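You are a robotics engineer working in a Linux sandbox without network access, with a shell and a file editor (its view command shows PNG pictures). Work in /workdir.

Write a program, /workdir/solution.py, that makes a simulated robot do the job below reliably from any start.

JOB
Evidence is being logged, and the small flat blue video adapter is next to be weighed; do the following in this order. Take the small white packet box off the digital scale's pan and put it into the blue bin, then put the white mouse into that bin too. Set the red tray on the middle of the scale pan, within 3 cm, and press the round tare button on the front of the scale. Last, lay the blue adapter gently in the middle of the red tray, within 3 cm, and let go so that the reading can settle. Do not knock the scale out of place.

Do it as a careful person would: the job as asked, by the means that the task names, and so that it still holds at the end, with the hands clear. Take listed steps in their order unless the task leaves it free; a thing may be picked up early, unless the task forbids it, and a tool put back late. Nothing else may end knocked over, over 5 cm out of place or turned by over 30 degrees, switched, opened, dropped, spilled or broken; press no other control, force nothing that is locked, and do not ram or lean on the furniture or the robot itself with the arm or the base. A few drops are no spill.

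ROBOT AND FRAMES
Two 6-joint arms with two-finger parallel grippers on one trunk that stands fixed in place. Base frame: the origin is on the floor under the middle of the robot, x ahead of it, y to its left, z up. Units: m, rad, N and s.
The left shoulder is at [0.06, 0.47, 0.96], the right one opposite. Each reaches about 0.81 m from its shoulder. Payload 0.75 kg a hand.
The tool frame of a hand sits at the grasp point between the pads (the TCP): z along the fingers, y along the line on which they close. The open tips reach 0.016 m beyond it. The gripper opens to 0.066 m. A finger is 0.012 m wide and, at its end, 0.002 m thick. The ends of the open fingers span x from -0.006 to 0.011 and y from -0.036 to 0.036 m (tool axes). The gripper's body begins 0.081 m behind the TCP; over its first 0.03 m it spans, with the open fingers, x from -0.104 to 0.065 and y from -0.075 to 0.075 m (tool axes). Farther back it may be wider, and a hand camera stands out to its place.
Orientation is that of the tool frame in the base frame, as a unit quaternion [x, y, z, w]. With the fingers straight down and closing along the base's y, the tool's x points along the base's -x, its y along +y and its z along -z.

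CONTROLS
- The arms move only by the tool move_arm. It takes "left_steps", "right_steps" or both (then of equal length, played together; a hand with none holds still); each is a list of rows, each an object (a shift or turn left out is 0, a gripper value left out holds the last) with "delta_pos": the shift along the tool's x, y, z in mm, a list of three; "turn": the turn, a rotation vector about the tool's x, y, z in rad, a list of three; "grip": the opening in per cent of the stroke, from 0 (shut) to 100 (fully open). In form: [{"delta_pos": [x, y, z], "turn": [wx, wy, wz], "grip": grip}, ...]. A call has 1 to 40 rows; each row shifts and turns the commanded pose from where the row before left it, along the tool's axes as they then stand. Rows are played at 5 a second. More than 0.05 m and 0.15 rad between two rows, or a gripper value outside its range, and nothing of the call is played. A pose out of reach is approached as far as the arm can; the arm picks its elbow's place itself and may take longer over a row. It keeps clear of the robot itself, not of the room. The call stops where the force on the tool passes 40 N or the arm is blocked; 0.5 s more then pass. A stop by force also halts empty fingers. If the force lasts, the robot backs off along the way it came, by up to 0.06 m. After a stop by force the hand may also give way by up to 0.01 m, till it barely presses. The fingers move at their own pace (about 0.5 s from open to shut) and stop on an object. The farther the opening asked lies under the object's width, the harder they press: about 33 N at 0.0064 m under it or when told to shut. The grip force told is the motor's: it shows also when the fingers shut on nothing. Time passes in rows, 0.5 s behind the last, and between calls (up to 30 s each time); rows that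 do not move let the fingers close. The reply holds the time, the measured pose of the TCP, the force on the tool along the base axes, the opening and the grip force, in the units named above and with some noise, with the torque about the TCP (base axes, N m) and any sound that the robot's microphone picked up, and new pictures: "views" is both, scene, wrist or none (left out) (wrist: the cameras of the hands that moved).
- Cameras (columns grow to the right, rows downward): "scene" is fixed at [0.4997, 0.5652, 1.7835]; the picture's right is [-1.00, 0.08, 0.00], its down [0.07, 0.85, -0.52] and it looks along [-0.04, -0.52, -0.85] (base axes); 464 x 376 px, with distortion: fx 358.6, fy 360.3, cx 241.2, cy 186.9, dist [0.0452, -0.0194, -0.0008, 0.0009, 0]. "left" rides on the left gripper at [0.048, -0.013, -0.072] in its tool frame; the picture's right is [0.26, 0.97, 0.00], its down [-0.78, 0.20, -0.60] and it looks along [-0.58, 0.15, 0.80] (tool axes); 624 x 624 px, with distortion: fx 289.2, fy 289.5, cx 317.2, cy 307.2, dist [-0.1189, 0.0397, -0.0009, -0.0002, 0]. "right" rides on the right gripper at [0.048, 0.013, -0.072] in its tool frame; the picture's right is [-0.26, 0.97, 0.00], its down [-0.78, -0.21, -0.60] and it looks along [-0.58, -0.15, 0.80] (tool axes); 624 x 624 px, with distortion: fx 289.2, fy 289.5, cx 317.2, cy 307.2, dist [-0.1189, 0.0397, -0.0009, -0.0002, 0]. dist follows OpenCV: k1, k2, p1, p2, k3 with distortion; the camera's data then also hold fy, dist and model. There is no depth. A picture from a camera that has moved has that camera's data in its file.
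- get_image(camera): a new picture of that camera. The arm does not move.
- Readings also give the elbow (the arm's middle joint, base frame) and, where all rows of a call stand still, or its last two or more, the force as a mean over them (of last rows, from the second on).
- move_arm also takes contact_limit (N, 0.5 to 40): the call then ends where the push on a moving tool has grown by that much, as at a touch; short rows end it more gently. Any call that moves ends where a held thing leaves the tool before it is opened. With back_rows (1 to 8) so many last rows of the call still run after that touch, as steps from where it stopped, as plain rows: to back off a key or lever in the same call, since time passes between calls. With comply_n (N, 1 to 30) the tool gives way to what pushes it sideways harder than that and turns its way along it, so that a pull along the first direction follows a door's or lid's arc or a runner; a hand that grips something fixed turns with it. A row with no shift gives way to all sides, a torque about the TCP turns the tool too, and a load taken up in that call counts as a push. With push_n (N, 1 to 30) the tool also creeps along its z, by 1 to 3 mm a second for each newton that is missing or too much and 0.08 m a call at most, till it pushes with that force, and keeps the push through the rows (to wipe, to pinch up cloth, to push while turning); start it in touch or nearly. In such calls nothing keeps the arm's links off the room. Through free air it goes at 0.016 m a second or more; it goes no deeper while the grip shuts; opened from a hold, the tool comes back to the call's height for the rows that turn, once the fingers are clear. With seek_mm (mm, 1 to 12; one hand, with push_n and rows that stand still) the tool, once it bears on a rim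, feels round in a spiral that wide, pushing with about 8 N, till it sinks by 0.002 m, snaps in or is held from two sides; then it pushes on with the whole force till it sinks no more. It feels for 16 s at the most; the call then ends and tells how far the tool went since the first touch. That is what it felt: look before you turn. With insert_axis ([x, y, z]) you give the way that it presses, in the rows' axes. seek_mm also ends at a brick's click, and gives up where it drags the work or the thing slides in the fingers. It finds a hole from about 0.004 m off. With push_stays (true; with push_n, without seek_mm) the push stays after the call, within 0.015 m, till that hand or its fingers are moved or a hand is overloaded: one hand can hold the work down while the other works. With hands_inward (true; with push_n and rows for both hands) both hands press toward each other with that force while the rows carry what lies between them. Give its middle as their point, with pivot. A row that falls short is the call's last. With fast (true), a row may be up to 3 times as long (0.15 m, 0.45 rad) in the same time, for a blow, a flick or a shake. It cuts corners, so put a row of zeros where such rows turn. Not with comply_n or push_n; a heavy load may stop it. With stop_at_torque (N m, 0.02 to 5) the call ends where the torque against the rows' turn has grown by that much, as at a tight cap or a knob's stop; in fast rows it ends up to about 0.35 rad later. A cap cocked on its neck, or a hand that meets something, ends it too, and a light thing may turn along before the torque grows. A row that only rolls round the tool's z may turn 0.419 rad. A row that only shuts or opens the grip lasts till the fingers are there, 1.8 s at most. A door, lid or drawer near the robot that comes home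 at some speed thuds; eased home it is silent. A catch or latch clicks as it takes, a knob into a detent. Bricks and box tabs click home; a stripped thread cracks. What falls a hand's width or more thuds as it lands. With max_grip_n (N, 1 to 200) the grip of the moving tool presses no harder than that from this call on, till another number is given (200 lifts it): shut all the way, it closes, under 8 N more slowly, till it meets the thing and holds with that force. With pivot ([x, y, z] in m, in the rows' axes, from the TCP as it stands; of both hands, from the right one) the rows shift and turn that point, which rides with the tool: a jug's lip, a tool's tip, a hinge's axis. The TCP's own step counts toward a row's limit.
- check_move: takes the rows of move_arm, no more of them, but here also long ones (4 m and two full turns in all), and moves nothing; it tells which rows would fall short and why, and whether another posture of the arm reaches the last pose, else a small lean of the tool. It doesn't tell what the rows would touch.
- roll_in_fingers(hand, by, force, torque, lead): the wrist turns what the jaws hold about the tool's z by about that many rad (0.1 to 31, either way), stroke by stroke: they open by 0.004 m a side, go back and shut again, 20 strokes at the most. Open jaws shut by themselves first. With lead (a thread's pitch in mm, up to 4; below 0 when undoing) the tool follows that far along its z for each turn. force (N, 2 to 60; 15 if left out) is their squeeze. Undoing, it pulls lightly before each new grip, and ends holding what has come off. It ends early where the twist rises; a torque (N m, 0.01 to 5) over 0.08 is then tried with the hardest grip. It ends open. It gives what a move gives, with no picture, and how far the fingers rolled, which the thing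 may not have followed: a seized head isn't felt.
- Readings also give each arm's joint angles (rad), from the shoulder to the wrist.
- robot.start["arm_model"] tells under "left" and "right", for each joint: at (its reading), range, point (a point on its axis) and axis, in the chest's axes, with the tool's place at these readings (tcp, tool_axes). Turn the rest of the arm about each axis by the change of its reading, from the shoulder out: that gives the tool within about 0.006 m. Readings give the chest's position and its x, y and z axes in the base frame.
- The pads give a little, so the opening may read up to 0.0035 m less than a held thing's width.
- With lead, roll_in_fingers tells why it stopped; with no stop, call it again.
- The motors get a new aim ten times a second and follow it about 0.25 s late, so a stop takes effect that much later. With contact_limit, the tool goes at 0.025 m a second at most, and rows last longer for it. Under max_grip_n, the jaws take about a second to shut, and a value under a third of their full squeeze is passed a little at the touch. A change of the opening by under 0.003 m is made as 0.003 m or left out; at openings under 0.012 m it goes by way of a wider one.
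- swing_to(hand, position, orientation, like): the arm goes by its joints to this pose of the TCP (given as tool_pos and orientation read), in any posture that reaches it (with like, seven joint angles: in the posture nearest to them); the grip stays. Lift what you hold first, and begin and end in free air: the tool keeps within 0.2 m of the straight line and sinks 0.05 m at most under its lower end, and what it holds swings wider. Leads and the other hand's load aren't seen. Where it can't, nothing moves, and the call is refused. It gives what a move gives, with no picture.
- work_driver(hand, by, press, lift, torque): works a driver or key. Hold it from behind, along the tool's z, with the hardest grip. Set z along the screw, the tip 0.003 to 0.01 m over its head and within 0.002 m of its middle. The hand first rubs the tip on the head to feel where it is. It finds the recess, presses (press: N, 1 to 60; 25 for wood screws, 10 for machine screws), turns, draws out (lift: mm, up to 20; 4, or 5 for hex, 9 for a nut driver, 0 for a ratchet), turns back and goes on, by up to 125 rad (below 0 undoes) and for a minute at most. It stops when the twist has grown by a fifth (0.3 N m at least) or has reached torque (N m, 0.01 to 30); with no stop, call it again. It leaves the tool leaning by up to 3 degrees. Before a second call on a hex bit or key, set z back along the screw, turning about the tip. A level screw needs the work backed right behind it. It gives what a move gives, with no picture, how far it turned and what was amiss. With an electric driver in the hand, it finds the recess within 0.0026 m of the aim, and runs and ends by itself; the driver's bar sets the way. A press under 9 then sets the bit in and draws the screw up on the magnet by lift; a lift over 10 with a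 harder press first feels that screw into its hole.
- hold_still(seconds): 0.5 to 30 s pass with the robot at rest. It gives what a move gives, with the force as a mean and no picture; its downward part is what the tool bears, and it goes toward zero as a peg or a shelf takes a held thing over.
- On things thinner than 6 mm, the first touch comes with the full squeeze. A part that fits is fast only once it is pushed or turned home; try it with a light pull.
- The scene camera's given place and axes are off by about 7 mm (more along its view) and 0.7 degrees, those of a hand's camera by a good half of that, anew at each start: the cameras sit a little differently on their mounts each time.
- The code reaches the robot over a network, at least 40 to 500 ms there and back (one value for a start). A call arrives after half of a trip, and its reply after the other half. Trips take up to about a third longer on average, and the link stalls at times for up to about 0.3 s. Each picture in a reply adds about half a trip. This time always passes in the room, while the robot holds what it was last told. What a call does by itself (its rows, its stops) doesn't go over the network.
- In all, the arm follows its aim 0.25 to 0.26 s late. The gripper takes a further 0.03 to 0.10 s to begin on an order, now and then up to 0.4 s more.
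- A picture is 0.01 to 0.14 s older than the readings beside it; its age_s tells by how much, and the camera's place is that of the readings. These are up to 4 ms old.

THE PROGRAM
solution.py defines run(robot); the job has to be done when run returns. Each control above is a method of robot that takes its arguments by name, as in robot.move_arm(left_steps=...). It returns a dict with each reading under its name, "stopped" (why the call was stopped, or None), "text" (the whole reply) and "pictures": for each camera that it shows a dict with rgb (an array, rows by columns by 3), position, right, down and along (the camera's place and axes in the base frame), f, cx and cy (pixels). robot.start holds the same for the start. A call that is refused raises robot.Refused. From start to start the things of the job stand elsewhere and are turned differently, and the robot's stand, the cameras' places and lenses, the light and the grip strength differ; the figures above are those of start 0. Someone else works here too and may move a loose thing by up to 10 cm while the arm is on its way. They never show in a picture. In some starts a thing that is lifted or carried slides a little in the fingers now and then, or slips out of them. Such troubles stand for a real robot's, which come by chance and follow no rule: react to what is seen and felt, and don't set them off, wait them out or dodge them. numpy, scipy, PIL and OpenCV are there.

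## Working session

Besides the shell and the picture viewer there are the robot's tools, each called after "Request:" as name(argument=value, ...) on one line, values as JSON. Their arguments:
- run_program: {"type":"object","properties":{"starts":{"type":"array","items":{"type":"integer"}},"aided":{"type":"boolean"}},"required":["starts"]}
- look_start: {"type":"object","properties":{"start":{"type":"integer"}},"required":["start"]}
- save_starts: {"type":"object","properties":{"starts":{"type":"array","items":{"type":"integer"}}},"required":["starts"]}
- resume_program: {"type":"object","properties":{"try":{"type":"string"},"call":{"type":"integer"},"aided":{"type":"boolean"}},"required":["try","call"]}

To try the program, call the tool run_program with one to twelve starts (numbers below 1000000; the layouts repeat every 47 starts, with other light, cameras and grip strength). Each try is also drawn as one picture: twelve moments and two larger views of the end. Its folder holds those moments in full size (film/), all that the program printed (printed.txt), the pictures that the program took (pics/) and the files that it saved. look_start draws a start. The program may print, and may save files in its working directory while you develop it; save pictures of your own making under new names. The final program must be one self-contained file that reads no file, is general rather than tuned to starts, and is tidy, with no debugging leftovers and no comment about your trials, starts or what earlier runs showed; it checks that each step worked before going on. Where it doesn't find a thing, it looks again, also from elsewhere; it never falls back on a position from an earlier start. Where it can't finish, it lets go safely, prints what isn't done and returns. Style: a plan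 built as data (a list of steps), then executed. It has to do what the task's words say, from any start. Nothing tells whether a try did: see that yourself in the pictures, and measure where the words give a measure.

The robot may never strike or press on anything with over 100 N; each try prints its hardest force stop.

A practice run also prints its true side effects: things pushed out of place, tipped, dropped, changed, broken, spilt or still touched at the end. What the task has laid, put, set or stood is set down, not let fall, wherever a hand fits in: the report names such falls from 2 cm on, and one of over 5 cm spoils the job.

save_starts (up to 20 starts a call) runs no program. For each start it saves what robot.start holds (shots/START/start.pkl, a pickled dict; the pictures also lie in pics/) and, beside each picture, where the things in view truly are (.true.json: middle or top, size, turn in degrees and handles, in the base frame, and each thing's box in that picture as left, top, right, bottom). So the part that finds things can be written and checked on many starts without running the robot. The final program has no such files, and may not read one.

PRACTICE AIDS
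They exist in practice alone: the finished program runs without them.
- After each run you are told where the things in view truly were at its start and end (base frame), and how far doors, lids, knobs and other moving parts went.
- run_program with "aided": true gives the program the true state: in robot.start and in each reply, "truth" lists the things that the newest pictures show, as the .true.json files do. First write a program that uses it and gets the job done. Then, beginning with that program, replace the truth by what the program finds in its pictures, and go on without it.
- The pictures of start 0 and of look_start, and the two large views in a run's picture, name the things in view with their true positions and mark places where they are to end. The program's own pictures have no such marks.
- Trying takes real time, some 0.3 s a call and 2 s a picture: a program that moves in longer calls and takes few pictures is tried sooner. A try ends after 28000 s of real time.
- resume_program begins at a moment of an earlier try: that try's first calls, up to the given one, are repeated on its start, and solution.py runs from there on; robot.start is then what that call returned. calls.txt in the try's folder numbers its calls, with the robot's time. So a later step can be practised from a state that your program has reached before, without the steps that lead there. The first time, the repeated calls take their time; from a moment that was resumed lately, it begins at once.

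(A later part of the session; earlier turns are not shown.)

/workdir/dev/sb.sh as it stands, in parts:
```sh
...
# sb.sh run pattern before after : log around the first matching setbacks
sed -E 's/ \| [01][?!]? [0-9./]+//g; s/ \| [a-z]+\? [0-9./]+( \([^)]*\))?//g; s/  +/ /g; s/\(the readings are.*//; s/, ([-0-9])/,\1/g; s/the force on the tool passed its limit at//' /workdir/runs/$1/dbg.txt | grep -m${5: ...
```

```bash
cd /workdir; for r in 016_start43 016_start5 016_start46 016_start40; do echo == $r; grep -B4 -A3 "SETBACK the [a-z]* \(slipped\|has slid\)" runs/$r/dbg.txt | sed -E 's/ \| [01][?!]? [0-9./]+//g; s/ \| [a-z]+\? [0-9./]+( \([^)]*\))?//g; s/  +/ /g; s/; the commanded.*//; s/, ([-0-9])/,\1/g' | cut -c1-190; done
```

```text
== 016_start43
 #64 t204 r n5 to [ 0.371 -0.328 0.892] err [-1.4 0.4 -1.7] 0.3 F[12.7,6.3,-7.5] w2.0 b-5/-0 e2.30
#65 look right [] 0.9s | tra 0.98/0.3 (7 -1 1 y0 t2/0)
plan r:tray>scale cost 2.0 tilt 90 target [0.514 0.111 0.948] lean 2 2.6s
 #66 STOP ['stopped in row 4 (right hand): the held thing left the tool
SETBACK the tray slipped out of the fingers
 #67 t214 r n9 to [ 0.421 -0.275 1.154] err [-1. 0.8 2.7] 0.6 F[-19.4,-10.1,-18.1] w65.7 b5/1 e0.70
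#68 look right ['tray'] 1.9s | box 1.00/0.4 (7 1 -0 y-1) | bin 1.00/0.8 (7 1 -0 y-0) | mou 1.00/1.0 (8 2 1 y0) | tra 0.93/1.0 (7 -1 1 y1)
plan r:tray>scale cost 7.5 tilt 46 target [0.514 0.111 0.947] lean 2 10.5s
--
 #109 t337 l n1 to [0.464 0.377 0.885] err [-0. -0. 0.4] 0.1 F[5.2,1.2,5.7] w66.0 b-1/-5 e1.43
 #110 t340 l n8 to [0.458 0.367 0.859] err [-0.5 0.1 0.4] 0.2 F[4.5,0.2,6.0] w66.0 b0/-4 e1.48
 #111 grip 0 -> 39.3 force 12.6
 #112 STOP ['stopped in row 6 (left hand): the held thing left the tool
SETBACK the adapter slipped out of the fingers
 #113 t348 l n10 to [0.483 0.331 1.117] err [-2.5 0.8 5.8] 0.8 F[-19.0,6.5,-13.2] w66.0 b12/2 e0.74
#114 look left ['adapter'] 1.5s | ada 1.00/1.0 (3 7 -0 y0)
plan l:adapter>tray cost 1.1 tilt 24 target [0.516 0.119 0.951] lean 0 2.8s
--
 #123 t369 l n5 to [0.466 0.388 0.892] err [-0.4 -0.9 0. ] 0.4 F[-2.4,-0.3,-9.3] w39.3 b14/1 e1.42
#124 look left [] 0.5s | ada 1.00/0.8 (1 8 0 y0 t0/0)
plan l:adapter>tray cost 0.5 tilt 90 target [0.516 0.119 0.951] lean 0 2.6s
 #125 STOP ['stopped in row 7 (left hand): the held thing left the tool
SETBACK the adapter slipped out of the fingers
 #126 t380 l n19 to [0.339 0.395 1.134] err [-2.9 0.3 4.5] 1.0 F[-0.1,-2.6,-9.8] w65.7 b12/-0 e1.38
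#127 look left ['adapter'] 2.4s | sca 0.97/0.7 (4 3 0 y1) | tra 0.78/0.3 (4 4 1 y1) | ada 1.00/1.0 (0 3 -0 y-1)
plan l:adapter>tray cost 1.2 tilt 17 target [0.505 0.114 0.951] lean 1 3.6s
== 016_start5
plan r:box>bin r:mouse>bin cost 2.3 tilt 90 target [ 0.684 -0.21 0.846] lean 3 9.2s
 #28 t103 r n23 to [ 0.657 -0.213 1.045] err [-3.2 -3. 3.1] 0.5 F[1.0,1.7,3.6] w49.2 b-8/1 e0.60
#29 look right ['bin'] 3.3s | box 1.00/0.6 (7 -3 2 y-1 t9/11)
#30 look scene ['bin'] 1.0s | sca 0.97/0.7 (9 0 -0 y-1) | box 1.00/0.8 (7 -2 4 y-1 t10/11) | bin 0.71/0.7 (8 -1 -0 y-1) | tra 0.99/1.0 (3 -2 0 y-1) | mou 0.89/1.0 (3 1 1 y0) | ada 0.99/1.0 (
SETBACK the box has slid in the fingers
plan r:box>bin r:mouse>bin cost 2.9 tilt 90 target [ 0.683 -0.209 0.848] lean 3 8.9s
 #31 t119 r n4 to [ 0.658 -0.207 1.058] err [ 0.8 2.1 -2.8] 0.7 F[-10.4,-9.7,-1.8] w49.2 b-12/2 e0.58
#32 look right ['bin'] 0.5s | box 1.00/0.6 (7 -1 2 y-1 t3/4)
--
 #74 t232 r n1 to [ 0.512 -0.44 0.884] err [-0.8 1.5 -0.6] 0.2 F[3.0,-2.2,4.4] w32.4 b-1/-4 e1.38
 #75 t234 r n7 to [ 0.512 -0.42 0.864] err [-0.7 -1. -1.4] 0.5 F[1.1,-0.9,4.9] w32.4 b-7/0 e1.40
 #76 grip 0 -> 2.0 force 28.4
 #77 STOP ['stopped in row 6 (right hand): the held thing left the tool
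SETBACK the tray slipped out of the fingers
 #78 t244 r n28 to [ 0.451 -0.364 1.053] err [-2.9 3.6 8. ] 0.9 F[-14.0,-2.9,-8.3] w66.0 b12/4 e1.23
#79 look right ['tray'] 1.5s | box 0.99/0.4 (8 -2 0 y-1) | bin 0.86/0.3 (9 -2 -0 y-1) | mou 0.91/0.6 (9 0 1 y2) | tra 1.00/1.0 (6 -1 1 y-1)
plan r:tray>scale cost 7.4 tilt 44 target [0.519 0.107 0.948] lean 2 10.9s
--
 #89 t278 r n5 to [ 0.514 -0.46 0.889] err [ 0.5 -0.5 1. ] 0.4 F[1.2,0.3,-7.9] w2.0 b15/4 e1.34
#90 look right [] 0.7s | bin 1.00/0.2 (9 -1 0 y-0) | tra 0.73/0.3 (5 -2 1 y1 t2/1)
plan r:tray>scale cost 2.8 tilt 90 target [0.52 0.106 0.949] lean 3 2.6s
 #91 STOP ['stopped in row 6 (right hand): the held thing left the tool
SETBACK the tray slipped out of the fingers
 #92 t288 r n12 to [ 0.388 -0.383 1.119] err [-3. -1. 8.9] 1.3 F[5.2,0.6,-4.8] w65.6 b12/6 e1.29
#93 look right ['tray'] 1.8s | sca 1.00/0.5 (12 -2 -0 y-1) | box 0.98/0.8 (9 -2 0 y-1) | bin 0.98/0.8 (10 -1 -0 y-1) | mou 1.00/0.9 (11 1 1 y2) | tra 1.00/1.0 (6 -1 1 y-1)
plan r:tray>scale cost 4.3 tilt 40 target [0.52 0.106 0.947] lean 1 3.5s
== 016_start46
 #112 t368 l n1 to [0.504 0.352 0.884] err [0.1 0.4 0.1] 0.3 F[3.0,1.2,5.6] w66.1 b-4/-2 e1.44
 #113 t370 l n8 to [0.504 0.339 0.859] err [-0.5 0.3 -0.6] 0.1 F[3.0,1.1,6.1] w66.1 b-4/-4 e1.46
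 #114 grip 0 -> 39.2 force 13.1
 #115 STOP ['stopped in row 6 (left hand): the held thing left the tool
SETBACK the adapter slipped out of the fingers
 #116 t379 l n12 to [0.443 0.361 1.107] err [-3.2 1.5 6.2] 1.2 F[-13.7,4.9,-10.6] w66.1 b12/-1 e1.09
#117 look left ['adapter'] 2.5s | sca 0.98/0.7 (2 4 -0 y1) | box 1.00/0.4 (6 4 -0 y2) | bin 0.91/0.3 (5 4 0 y1) | tra 1.00/0.5 (3 4 0 y1) | ada 1.00/1.0 (0 5 -0 y0)
plan l:adapter>tray cost 1.2 tilt 25 target [0.514 0.117 0.951] lean 1 3.5s
== 016_start40
 #21 t96 l n5 to [0.497 0.137 1.067] err [ 0.1 -0.3 -1.5] 0.6 F[0.3,0.8,-10.3] w49.6 b-10/4 e0.71
#22 look left [] 4.1s | sca 0.95/0.4 (3 -3 -0 y-0) | box 1.00/0.9 (5 -2 0 y-0 t1/0)
plan l:box>scale r:box>bin r:mouse>bin cost 8.1 tilt 90 target [0.449 0.113 0.945] lean 1 19.0s
 #23 STOP ['stopped in row 6 (left hand): the held thing left the tool
SETBACK the box slipped out of the fingers
 #24 t127 l n10 to [0.389 0.171 1.18 ] err [-4.5 2.9 8.9] 1.6 F[-1.4,-0.7,-9.9] w65.9 b12/-3 e0.75
#25 look left ['box'] 8.7s | sca 0.95/0.4 (3 -2 -0 y-0) | bin 0.93/0.8 (5 -4 -0 y-1) | tra 0.70/0.3 (1 -4 0 y1) | mou 1.00/0.9 (3 -5 1 y-0) | box 0.95/1.0 (3 -2 0 y0)
plan r:box>bin r:mouse>bin cost 2848.9 tilt 70 target [ 0.67 -0.104 0.855] lean 14 9.4s
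```

```bash
cd /workdir; grep -B2 -A2 "STOP" runs/016_start1/dbg.txt | sed -E 's/ \| [01][?!]? [0-9./]+//g; s/ \| [a-z]+\? [0-9./]+( \([^)]*\))?//g; s/  +/ /g; s/\(the readings.*//; s/, ([-0-9])/,\1/g' | cut -c1-170
```

```text
 #71 t207 r n2 to [ 0.44 -0.039 1.083] err [ 0.7 0.1 -0.2] 0.5 F[5.2,3.8,9.5] w2.0 b-3/-6 e0.39
 #72 t210 r n5 to [ 0.459 -0.019 1.033] err [ 0.5 3.5 -0.5] 0.6 F[5.5,7.7,8.0] w2.0 b-15/6 e0.34
 #73 STOP ['stopped in row 4 (right hand): the force on the tool passed its limit at 40 N 
 #74 STOP ['stopped in row 4 (right hand): the force on the tool passed its limit at 40 N 
 #75 STOP ['stopped in row 9 (right hand): the force on the tool passed its limit at 40 N 
 #76 STOP ['stopped in row 10 (right hand): the force on the tool passed its limit at 40 N 
 #77 t221 r n4 to [ 0.466 -0.012 0.993] err [0.9 2.1 9. ] 1.3 F[10.1,10.6,7.9] w2.0 b7/12 e0.48
 #78 t222 r n1 to [ 0.466 -0.012 0.993] err [-1.4 0.1 4.9] 0.6 F[-1.2,0.5,2.1] w2.0 b17/8 e0.50
```

```bash
cd /workdir && bash dev/build.sh final && wc -l solution.py && cat dev/build.sh && sed -n 1,420p solution.py
```

```text
1702 solution.py
#!/bin/bash
cd /workdir/dev; cat src/*.py > sol.py
if [ "$1" = final ]; then cp sol.py ../solution.py; elif [ "$1" = dev ]; then cat sol.py debug.py > ../solution.py; fi
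"""Clear the scale, tare it with the red tray on it, and lay the blue adapter in the tray.

The things are found by matching the edges of their models in the pictures. The same matches tell
where the hands truly are, so each grasp and each setting down is aimed by what was last seen.
"""
import contextlib
import copy
import functools
import itertools
from collections import Counter
from dataclasses import dataclass, replace

import cv2
import numpy as np
from scipy.spatial import ConvexHull
from scipy.spatial.transform import Rotation

UP = np.array([0.0, 0.0, 1.0])
DEGREE = np.pi / 180
RANDOM = np.random.default_rng(0)


# ---------------------------------------------------------------- geometry

def turn(vector):
    """Rotation matrices for rotation vectors of any leading shape."""
    vector = np.asarray(vector, float)
    return Rotation.from_rotvec(vector.reshape(-1, 3)).as_matrix().reshape(vector.shape[:-1] + (3, 3))


def about(axis, angle):
    return turn(np.asarray(angle, float)[..., None] * np.eye(3)[axis])


def rotvec(matrix):
    return Rotation.from_matrix(matrix.reshape(-1, 3, 3)).as_rotvec().reshape(matrix.shape[:-1])


def frame(position=(0, 0, 0), rotation=np.eye(3)):
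    """Homogeneous poses; positions and rotations broadcast against each other."""
    position = np.asarray(position, float)
    pose = np.zeros(np.broadcast_shapes(position.shape[:-1], rotation.shape[:-2]) + (4, 4))
    pose[..., :3, :3], pose[..., :3, 3], pose[..., 3, 3] = rotation, position, 1
    return pose


def inv(pose):
    return np.linalg.inv(pose)


def apply(pose, points):
    return np.asarray(points, float) @ np.swapaxes(pose[..., :3, :3], -1, -2) + pose[..., None, :3, 3]


def shift(pose, way):
    return frame(pose[..., :3, 3] + way, pose[..., :3, :3])


def nudge(pose, twist):
    """The pose shifted by twist[:3] and turned about its own origin by twist[3:], in base axes."""
    return frame(pose[..., :3, 3] + twist[..., :3], turn(twist[..., 3:]) @ pose[..., :3, :3])


def gap(pose, goal):
    """The twist that nudges a pose onto the goal."""
    rotation = goal[..., :3, :3] @ np.swapaxes(pose[..., :3, :3], -1, -2)
    return np.concatenate([goal[..., :3, 3] - pose[..., :3, 3], rotvec(rotation)], -1)


def length(vectors):
    return np.linalg.norm(vectors, axis=-1)


def near(pose, other, distance, angle):
    twist = gap(pose, other)
    return length(twist[:3]) < distance and length(twist[3:]) < angle


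def unit(vectors):
    return vectors / (length(vectors)[..., None] + 1e-12)


def block(x, y, z):
    return np.array(list(itertools.product(x, y, z)), float)


def ring(radius, count):
    angle = (np.arange(count) + 0.5) * 2 * np.pi / count
    return radius * np.c_[np.cos(angle), np.sin(angle), np.zeros(count)]


class Shape:
    """A body of convex parts, with points along its edges to be matched in pictures.

    The parts have the named colour, the plain parts have none that is of use.
    """

    def __init__(self, parts=(), colour=None, plain_parts=(), step=0.005, lowest_edge=-1.0):
        self.colour = colour
        self.tinted_parts = np.array([True] * len(parts) + [False] * len(plain_parts))
        self.corners = np.vstack([*parts, *plain_parts])
        self.low, self.high = self.corners.min(0), self.corners.max(0)
        self.middle = (self.low + self.high) / 2
        self.planes, edges = [], []
        for part, tinted in zip([*parts, *plain_parts], self.tinted_parts):
            hull = ConvexHull(part)
            self.planes.append(np.unique(hull.equations.round(7), axis=0))
            for face, neighbours in enumerate(hull.neighbors):
                for corner, other in enumerate(neighbours):
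                    flatness = hull.equations[face, :3] @ hull.equations[other, :3]
                    if other < face or flatness > 0.9999:
                        continue
                    start, end = part[np.delete(hull.simplices[face], corner)]
                    count = max(1, round(length(end - start) / step))
                    edges += [(point, unit(end - start), flatness < 0.6, tinted)
                              for point in start + np.outer((np.arange(count) + 0.5) / count, end - start)
                              if point[2] > lowest_edge]
        self.points, self.tangents, self.creases, self.tinted = map(np.array, zip(*edges))

    def hits(self, pose, targets, shrink=0.0, reach=1.0):
        """For each part, which sight lines from the origin to the targets pass through it."""
        origin = inv(pose)[:3, 3]
        lines = (targets @ pose[:3, :3]).T
        hits = []
        for planes in self.planes:
            slope = planes[:, :3] @ lines + 1e-12
            crossing = -(planes[:, :3] @ origin + planes[:, 3] + shrink)[:, None] / slope
            hits.append(np.where(slope < 0, crossing, 0).max(0) < np.where(slope > 0, crossing, reach).min(0))
        return np.array(hits)

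    def distance(self, pose, points, limit=0.08):
        """Distance of points from the body, up to the limit; a little low beside corners, negative inside."""
        local = apply(inv(pose), points)
        close = (np.abs(local - self.middle) < (self.high - self.low) / 2 + limit).all(-1)
        flat, apart = local[close].T.astype(np.float32), np.full(close.shape, limit)
        apart[close] = np.min([(planes[:, :3] @ flat + planes[:, 3:]).max(0, initial=-1)
                               for planes in map(np.float32, self.planes)], axis=0)
        return apart

    def edges(self, pose):
        """Edge points seen from the origin, the way out across each, and which are outline, and coloured."""
        points = apply(pose, self.points)
        across = unit(np.cross(points, self.tangents @ pose[:3, :3].T))
        alike = self.tinted_parts[:, None] | ~self.tinted
        left, right = ((self.hits(pose, points + side * 2e-5 * across, reach=9.0) & alike).any(0) for side in (-1, 1))
        outline = left != right
        across[right & outline] *= -1
        keep = outline | self.creases
        keep[keep] = ~self.hits(pose, points[keep], shrink=0.0003).any(0)
        return points[keep], across[keep], outline[keep], (outline & self.tinted)[keep]


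# ---------------------------------------------------------------- the things of the job
# Each thing has its origin on the surface under it; the scale's lies under the middle of its pan.

DESK_TOP = 0.84
PAN_HALF, PAN_TOP = np.array([0.113, 0.159]), 0.105
BIN_HALF, BIN_HEIGHT, BIN_FRONT, BIN_FLOOR, BIN_WALL = np.array([0.085, 0.105]), 0.09, 0.0495, 0.004, 0.004
TRAY_HALF, TRAY_HEIGHT, TRAY_FLOOR, TRAY_WALL = np.array([0.08, 0.04]), 0.025, 0.006, 0.004
BUTTON = frame([-0.164, -0.06, 0.066], about(1, -np.arcsin(0.51)))
DISPLAY = frame([0.13, 0.0, 0.372])


def open_box(half, height, floor, wall, front_height):
    (a, b), c = half, half - wall
    return [block((-a, -c[0]), (-b, b), (0, height)), block((c[0], a), (-b, b), (0, height)),
            block((-c[0], c[0]), (c[1], b), (0, height)), block((-c[0], c[0]), (-b, -c[1]), (0, front_height)),
            block((-c[0], c[0]), (-c[1], c[1]), (0, floor))]


def scale_parts():
    profile = [(-0.201, 0.011), (-0.201, 0.04), (-0.118, 0.088), (0.13, 0.088), (0.13, 0.011)]
    return [np.array([(x, y, z) for x, z in profile for y in (-0.1475, 0.1475)]),
            block((-0.1, 0.05), (-0.08, 0.08), (0, 0.011)),
            block((-PAN_HALF[0], PAN_HALF[0]), (-PAN_HALF[1], PAN_HALF[1]), (PAN_TOP - 0.006, PAN_TOP - 0.001)),
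            np.vstack([ring(0.0125, 12) + (0.144, 0, z) for z in (0.05, 0.322)]),
            block((0.13, 0.158), (-0.0895, 0.0895), (0.3215, 0.422)),
            apply(BUTTON, np.vstack([ring(0.01, 12) + z * UP for z in (-0.003, 0.001)]))]


def mouse_dome():
    points = [(0.0307 * np.sin(a) * u * (1 - 0.075 * np.cos(a)), 0.0528 * np.cos(a) - 0.0007,
               max(0.0, 0.0074 + 0.029 * np.sin(a) * v))
              for a in np.linspace(0, np.pi, 11) for u, v, _ in ring(1, 14)]
    return np.unique(np.round(points, 6), axis=0)


def adapter_body():
    return np.vstack([block((-a, a), (-b, b), heights) for a, b, heights in (
        (0.02, 0.017, (0.003, 0.013)), (0.017, 0.02, (0.003, 0.013)), (0.017, 0.017, (0, 0.016)))])


SHAPES = {
    "scale": Shape(plain_parts=scale_parts(), step=0.008),
    "bin": Shape(open_box(BIN_HALF, BIN_HEIGHT, BIN_FLOOR, BIN_WALL, BIN_FRONT), "blue", step=0.007),
    "tray": Shape(open_box(TRAY_HALF, TRAY_HEIGHT, TRAY_FLOOR, TRAY_WALL, TRAY_HEIGHT), "red"),
    "box": Shape(plain_parts=[block((-0.0375, 0.0375), (-0.025, 0.025), (0, 0.11))]),
    "mouse": Shape([mouse_dome()], "white", step=0.005),
    "adapter": Shape([adapter_body()], "blue", [block((-0.011, 0.011), (-0.032, -0.02), (0.005, 0.011))], 0.003),
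}

# What things can be set on: its height over the owner's origin and its half size.
SURFACES = {"scale": (PAN_TOP, PAN_HALF), "bin": (BIN_FLOOR, BIN_HALF - BIN_WALL),
            "tray": (TRAY_FLOOR, TRAY_HALF - TRAY_WALL)}

# The ways a thing can rest, if more than upright, and the turns to try when looking for it.
RESTS = {"box": [np.eye(3), about(1, np.pi / 2), about(0, np.pi / 2)]}
TURNS = {"scale": 0.7, "tray": np.pi / 2, "box": np.pi / 2}


def resting(name, rotation, spot):
    """The pose of a thing so turned that has its middle over the spot and its lowest point level with it."""
    shape = SHAPES[name]
    offset = rotation @ shape.middle
    offset[..., 2] = (rotation[..., 2, :] @ shape.corners.T).min(-1)
    return frame(spot - offset, rotation)


def middle(name, pose):
    return pose[..., :3, :3] @ SHAPES[name].middle + pose[..., :3, 3]


# ---------------------------------------------------------------- the arms

SHOULDERS = {"left": np.array([0.06, 0.47, 0.96]), "right": np.array([0.06, -0.47, 0.96])}
UPPER_ARM, FOREARM, HAND = 0.3059, 0.3, 0.1997
REACH, EASY, UTMOST = 0.597, -0.016, 0.006  # of the wrist from the shoulder, and how much more is easy or possible
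JOINT_RANGE = np.array([(-3.03, -1.6, 0.12, -3.03, -1.8, -3.03), (3.03, 1.4, 3.0, 3.03, 2.18, 3.03)])
FULL_OPENING, TIP = 0.066, 0.016
DOWN = np.diag([-1.0, 1.0, -1.0])


def other_side(side):
    return "left" if side == "right" else "right"


def elbow_of(side, joints):
    return SHOULDERS[side] + (about(2, joints[..., 0]) @ about(1, joints[..., 1]))[..., 2] * UPPER_ARM


def wrist_of(tool):
    return tool[..., :3, 3] - HAND * tool[..., :3, 2]


def tool_of(side, joints):
    swing, lift, bend, twist, flex, roll = np.moveaxis(joints, -1, 0)
    forearm = about(2, swing) @ about(1, lift + bend)
    hand = forearm @ about(2, twist) @ about(1, flex) @ about(2, roll)
    return frame(elbow_of(side, joints) + forearm[..., 2] * FOREARM + hand[..., 2] * HAND, hand)


def joints_of(side, tool):
    """Joint angles, elbow up, for a pose of the tool."""
    x, y, z = np.moveaxis(wrist_of(tool) - SHOULDERS[side], -1, 0)
    bend = np.arccos(np.clip((x * x + y * y + z * z - UPPER_ARM ** 2 - FOREARM ** 2) / (2 * UPPER_ARM * FOREARM), -1, 1))
    swing = np.arctan2(y, x)
    lift = np.arctan2(np.hypot(x, y), z) - np.arctan2(FOREARM * np.sin(bend), UPPER_ARM + FOREARM * np.cos(bend))
    hand = about(1, -lift - bend) @ about(2, -swing) @ tool[..., :3, :3]
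    return np.stack([swing, lift, bend, np.arctan2(hand[..., 1, 2], hand[..., 0, 2]),
                     np.arccos(np.clip(hand[..., 2, 2], -1, 1)), np.arctan2(hand[..., 2, 1], -hand[..., 2, 0])], -1)


def overreach(side, tool):
    return length(wrist_of(tool) - SHOULDERS[side]) - REACH


def within_reach(side, tool, stretch=0.0):
    """The pose, drawn level towards the shoulder if the arm is too short for it."""
    arm = wrist_of(tool) - SHOULDERS[side]
    level = arm * (1, 1, 0)
    excess = length(level) - np.sqrt(np.maximum((REACH + stretch) ** 2 - arm[..., 2] ** 2, 0.01))
    return shift(tool, -np.maximum(excess, 0)[..., None] * unit(level))


def pointing(heading, tilt):
    """The tool tilted from straight down towards the heading, with its camera on the underside."""
    return about(2, heading) @ about(1, -np.asarray(tilt)) @ DOWN


def wedge(*sections):
    return np.array([(x * half, y, z) for half, inner, outer, z in sections for x in (-1, 1) for y in (inner, outer)])


FINGER = Shape([wedge((0.0051, 0.0009, 0.0028, 0.017), (0.0167, 0.0033, 0.018, -0.03))], "dark",
               [wedge((0.0167, 0.0033, 0.018, -0.03), (0.022, 0.003, 0.03, -0.045), (0.028, 0.003, 0.03, -0.08))],
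               step=0.002, lowest_edge=-0.025)


def finger_places(opening):
    return [frame([0, side * opening / 2, 0], about(2, np.pi * (side < 0))) for side in (-1, 1)]


def rods(*ends):
    """Balls (x, y, z, radius) strung between pairs of end balls."""
    return np.vstack([np.linspace(start, end, 1 + int(np.ceil(length(np.subtract(start, end)) / (start[3] + end[3]))))
                      for start, end in ends])


FINGER_BALLS = rods(*(pair for x in (-1, 1) for pair in (
    ((0.004 * x, 0.002, 0.0135, 0.0025), (0.011 * x, 0.011, -0.03, 0.007)),
    ((0.013 * x, 0.017, -0.047, 0.012), (0.017 * x, 0.016, -0.07, 0.013)))))
BODY_BALLS = rods(((0.024, -0.063, -0.093, 0.013), (0.024, 0.063, -0.093, 0.013)),
                  ((-0.024, -0.063, -0.093, 0.013), (-0.024, 0.063, -0.093, 0.013)),
                  ((0, -0.056, -0.103, 0.022), (0, 0.056, -0.103, 0.022)),
                  ((0.053, -0.014, -0.082, 0.016), (0.053, 0.014, -0.082, 0.016)),
                  ((-0.07, 0, -0.12, 0.032), (-0.098, 0, -0.122, 0.034)),
                  ((0, 0, -0.135, 0.048), (0, 0, -0.21, 0.048)))


def hand_balls(opening):
    """Balls that fill the hand, in the tool frame: the fingers first, then the body."""
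    finger = FINGER_BALLS + (0, opening / 2, 0, 0)
    return np.vstack([finger, finger * (1, -1, 1, 1), BODY_BALLS])


def arm_balls(side, tool, opening):
    """Balls that fill the whole arm, in the base frame."""
    hand = hand_balls(opening)
    wrist, elbow, shoulder = (np.append(point, 0.04) for point in (
        wrist_of(tool), elbow_of(side, joints_of(side, tool)), SHOULDERS[side]))
    return np.vstack([np.c_[apply(tool, hand[:, :3]), hand[:, 3] + 0.008],
                      np.linspace(wrist, elbow, 8), np.linspace(elbow, shoulder, 8)])


# ---------------------------------------------------------------- pictures
# Poses and points are in the camera's frame here.

class Picture:
    """A picture with its lens, and the colour channels in which the things stand out."""

    def __init__(self, camera, data):
        self.camera = camera
        self.rgb = data["rgb"]
        self.size = np.array(self.rgb.shape[1::-1])
        self.focal = np.array([data["f"], data.get("fy", data["f"])])
        self.centre = np.array([data["cx"], data["cy"]])
        self.lens = np.array(data.get("dist", np.zeros(5)))
        axes = Rotation.from_matrix(np.column_stack([data["right"], data["down"], data["along"]]))
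        self.pose = frame(data["position"], axes.as_matrix())
        image = cv2.GaussianBlur(self.rgb.astype(np.float32), (0, 0), 0.9)
        red, green, blue = cv2.split(image)
        total = red + green + blue + 30
        self.channels = {
            None: np.sqrt(image / 255),
            "red": np.clip(np.minimum(red + blue - 2 * green, red - blue) / total / 0.3, 0, 1.3),
            "blue": np.clip(np.minimum(blue - red, 1.6 * (blue - green)) / total / 0.25, 0, 1.3),
            "white": 1.5 * np.log(image.min(2) + 20),
            "dark": -np.log(image.max(2) + 20),
        }
        self.edge_maps = {}

    def project(self, points):
        """Pixels of points; those out of view come to lie far outside the picture."""
        depth = np.maximum(points[..., 2], 1e-6)
        x, y = np.clip(points[..., 0] / depth, -3, 3), np.clip(points[..., 1] / depth, -3, 3)
        k1, k2, p1, p2 = self.lens[:4]
        square = np.minimum(x * x + y * y, 3)
        radial = 1 + square * (k1 + k2 * square)
        bent = np.stack([x * radial + 2 * p1 * x * y + p2 * (square + 2 * x * x),
                         y * radial + 2 * p2 * x * y + p1 * (square + 2 * y * y)], -1)
        return bent * self.focal + self.centre

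    def inside(self, pixels, margin=4):
        return ((pixels > margin) & (pixels < self.size - 1 - margin)).all(-1)

    def sample(self, colour, pixels):
        """A channel's values at a table of pixels."""
        return cv2.remap(self.channels[colour], pixels.astype(np.float32), None, cv2.INTER_LINEAR,
                         borderMode=cv2.BORDER_REPLICATE)

    def edge_map(self, colour, shrink):
        """For 16 directions, how near each pixel of the shrunk picture lies to an edge that faces that way."""
        if (colour, shrink) not in self.edge_maps:
            image = cv2.resize(self.channels[colour], None, fx=1 / shrink, fy=1 / shrink, interpolation=cv2.INTER_AREA)
            dx, dy = (np.atleast_3d(cv2.Sobel(image, -1, *order)) / 8 for order in ((1, 0), (0, 1)))
            maps = []
            for cos, sin in ring(1, 16)[:, :2].astype(np.float32):
                across, along = dx * cos + dy * sin, length(dy * cos - dx * sin)
                fall = np.maximum((-across[..., 0] if colour else length(across)) - 1.5 * along, 0)
                strength = cv2.dilate(fall / (fall + (0.05 if colour else 0.012)), np.ones((3, 3)))
                maps.append(np.pad(cv2.GaussianBlur(strength, (0, 0), 1.0), 1))
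            self.edge_maps[colour, shrink] = np.array(maps)
        return self.edge_maps[colour, shrink]


class Edges:
    """The edges of one body that a camera should see, and the edges that the picture has near them."""

    def __init__(self, picture, shape, pose, others=(), balls=np.zeros((0, 4))):
        self.picture, self.shape = picture, shape
        points, across, outline, coloured = shape.edges(pose)
        keep = picture.inside(picture.project(points))
        for other, place in others:
            keep[keep] = ~other.hits(place, points[keep], shrink=-0.002 if other is FINGER else 0.0005).any(0)
        depth = unit(points) @ balls[:, :3].T
        keep &= ~((length(balls[:, :3]) ** 2 - depth ** 2 < balls[:, 3] ** 2) & (depth > 0)
                  & (depth < length(points)[:, None])).any(1)
        self.seen_share = (outline & keep).sum() / max(1, outline.sum())
        self.points, across, self.outline, self.coloured = points[keep], across[keep], outline[keep], coloured[keep]
        self.local = apply(inv(pose), self.points)
        self.pixels = picture.project(self.points)
        along = picture.project(self.points + 1e-4 * np.cross(unit(self.points), across)) - self.pixels
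        self.normals = unit(along[:, ::-1] * (1, -1))
        self.normals *= np.sign(self.advance(self.points + 1e-4 * across))[:, None]
        slopes = np.stack([self.advance(self.points + step) for step in 1e-6 * np.eye(3)], 1) / 1e-6
        self.by_twist = np.c_[slopes, np.cross(self.points - pose[:3, 3], slopes)]

    def advance(self, points):
        """How far across its edge each point has moved in the picture."""
        return ((self.picture.project(points) - self.pixels) * self.normals).sum(-1)

    def rough_match(self, poses, shrink):
        """For each of many poses near its own, how well a shrunk picture bears out the body's edges."""
        every = 1 + len(self.local) // 90
        pixels = self.picture.project(apply(poses, self.local[::every]))
        normals, coloured = self.normals[::every], self.coloured[::every]
        direction = np.floor(np.arctan2(normals[:, 1], normals[:, 0]) * 8 / np.pi).astype(int) % 16
        strength = np.zeros(pixels.shape[:2])
        for colour, chosen in ((self.shape.colour, coloured), (None, ~coloured)):
            maps = self.picture.edge_map(colour, shrink)
```

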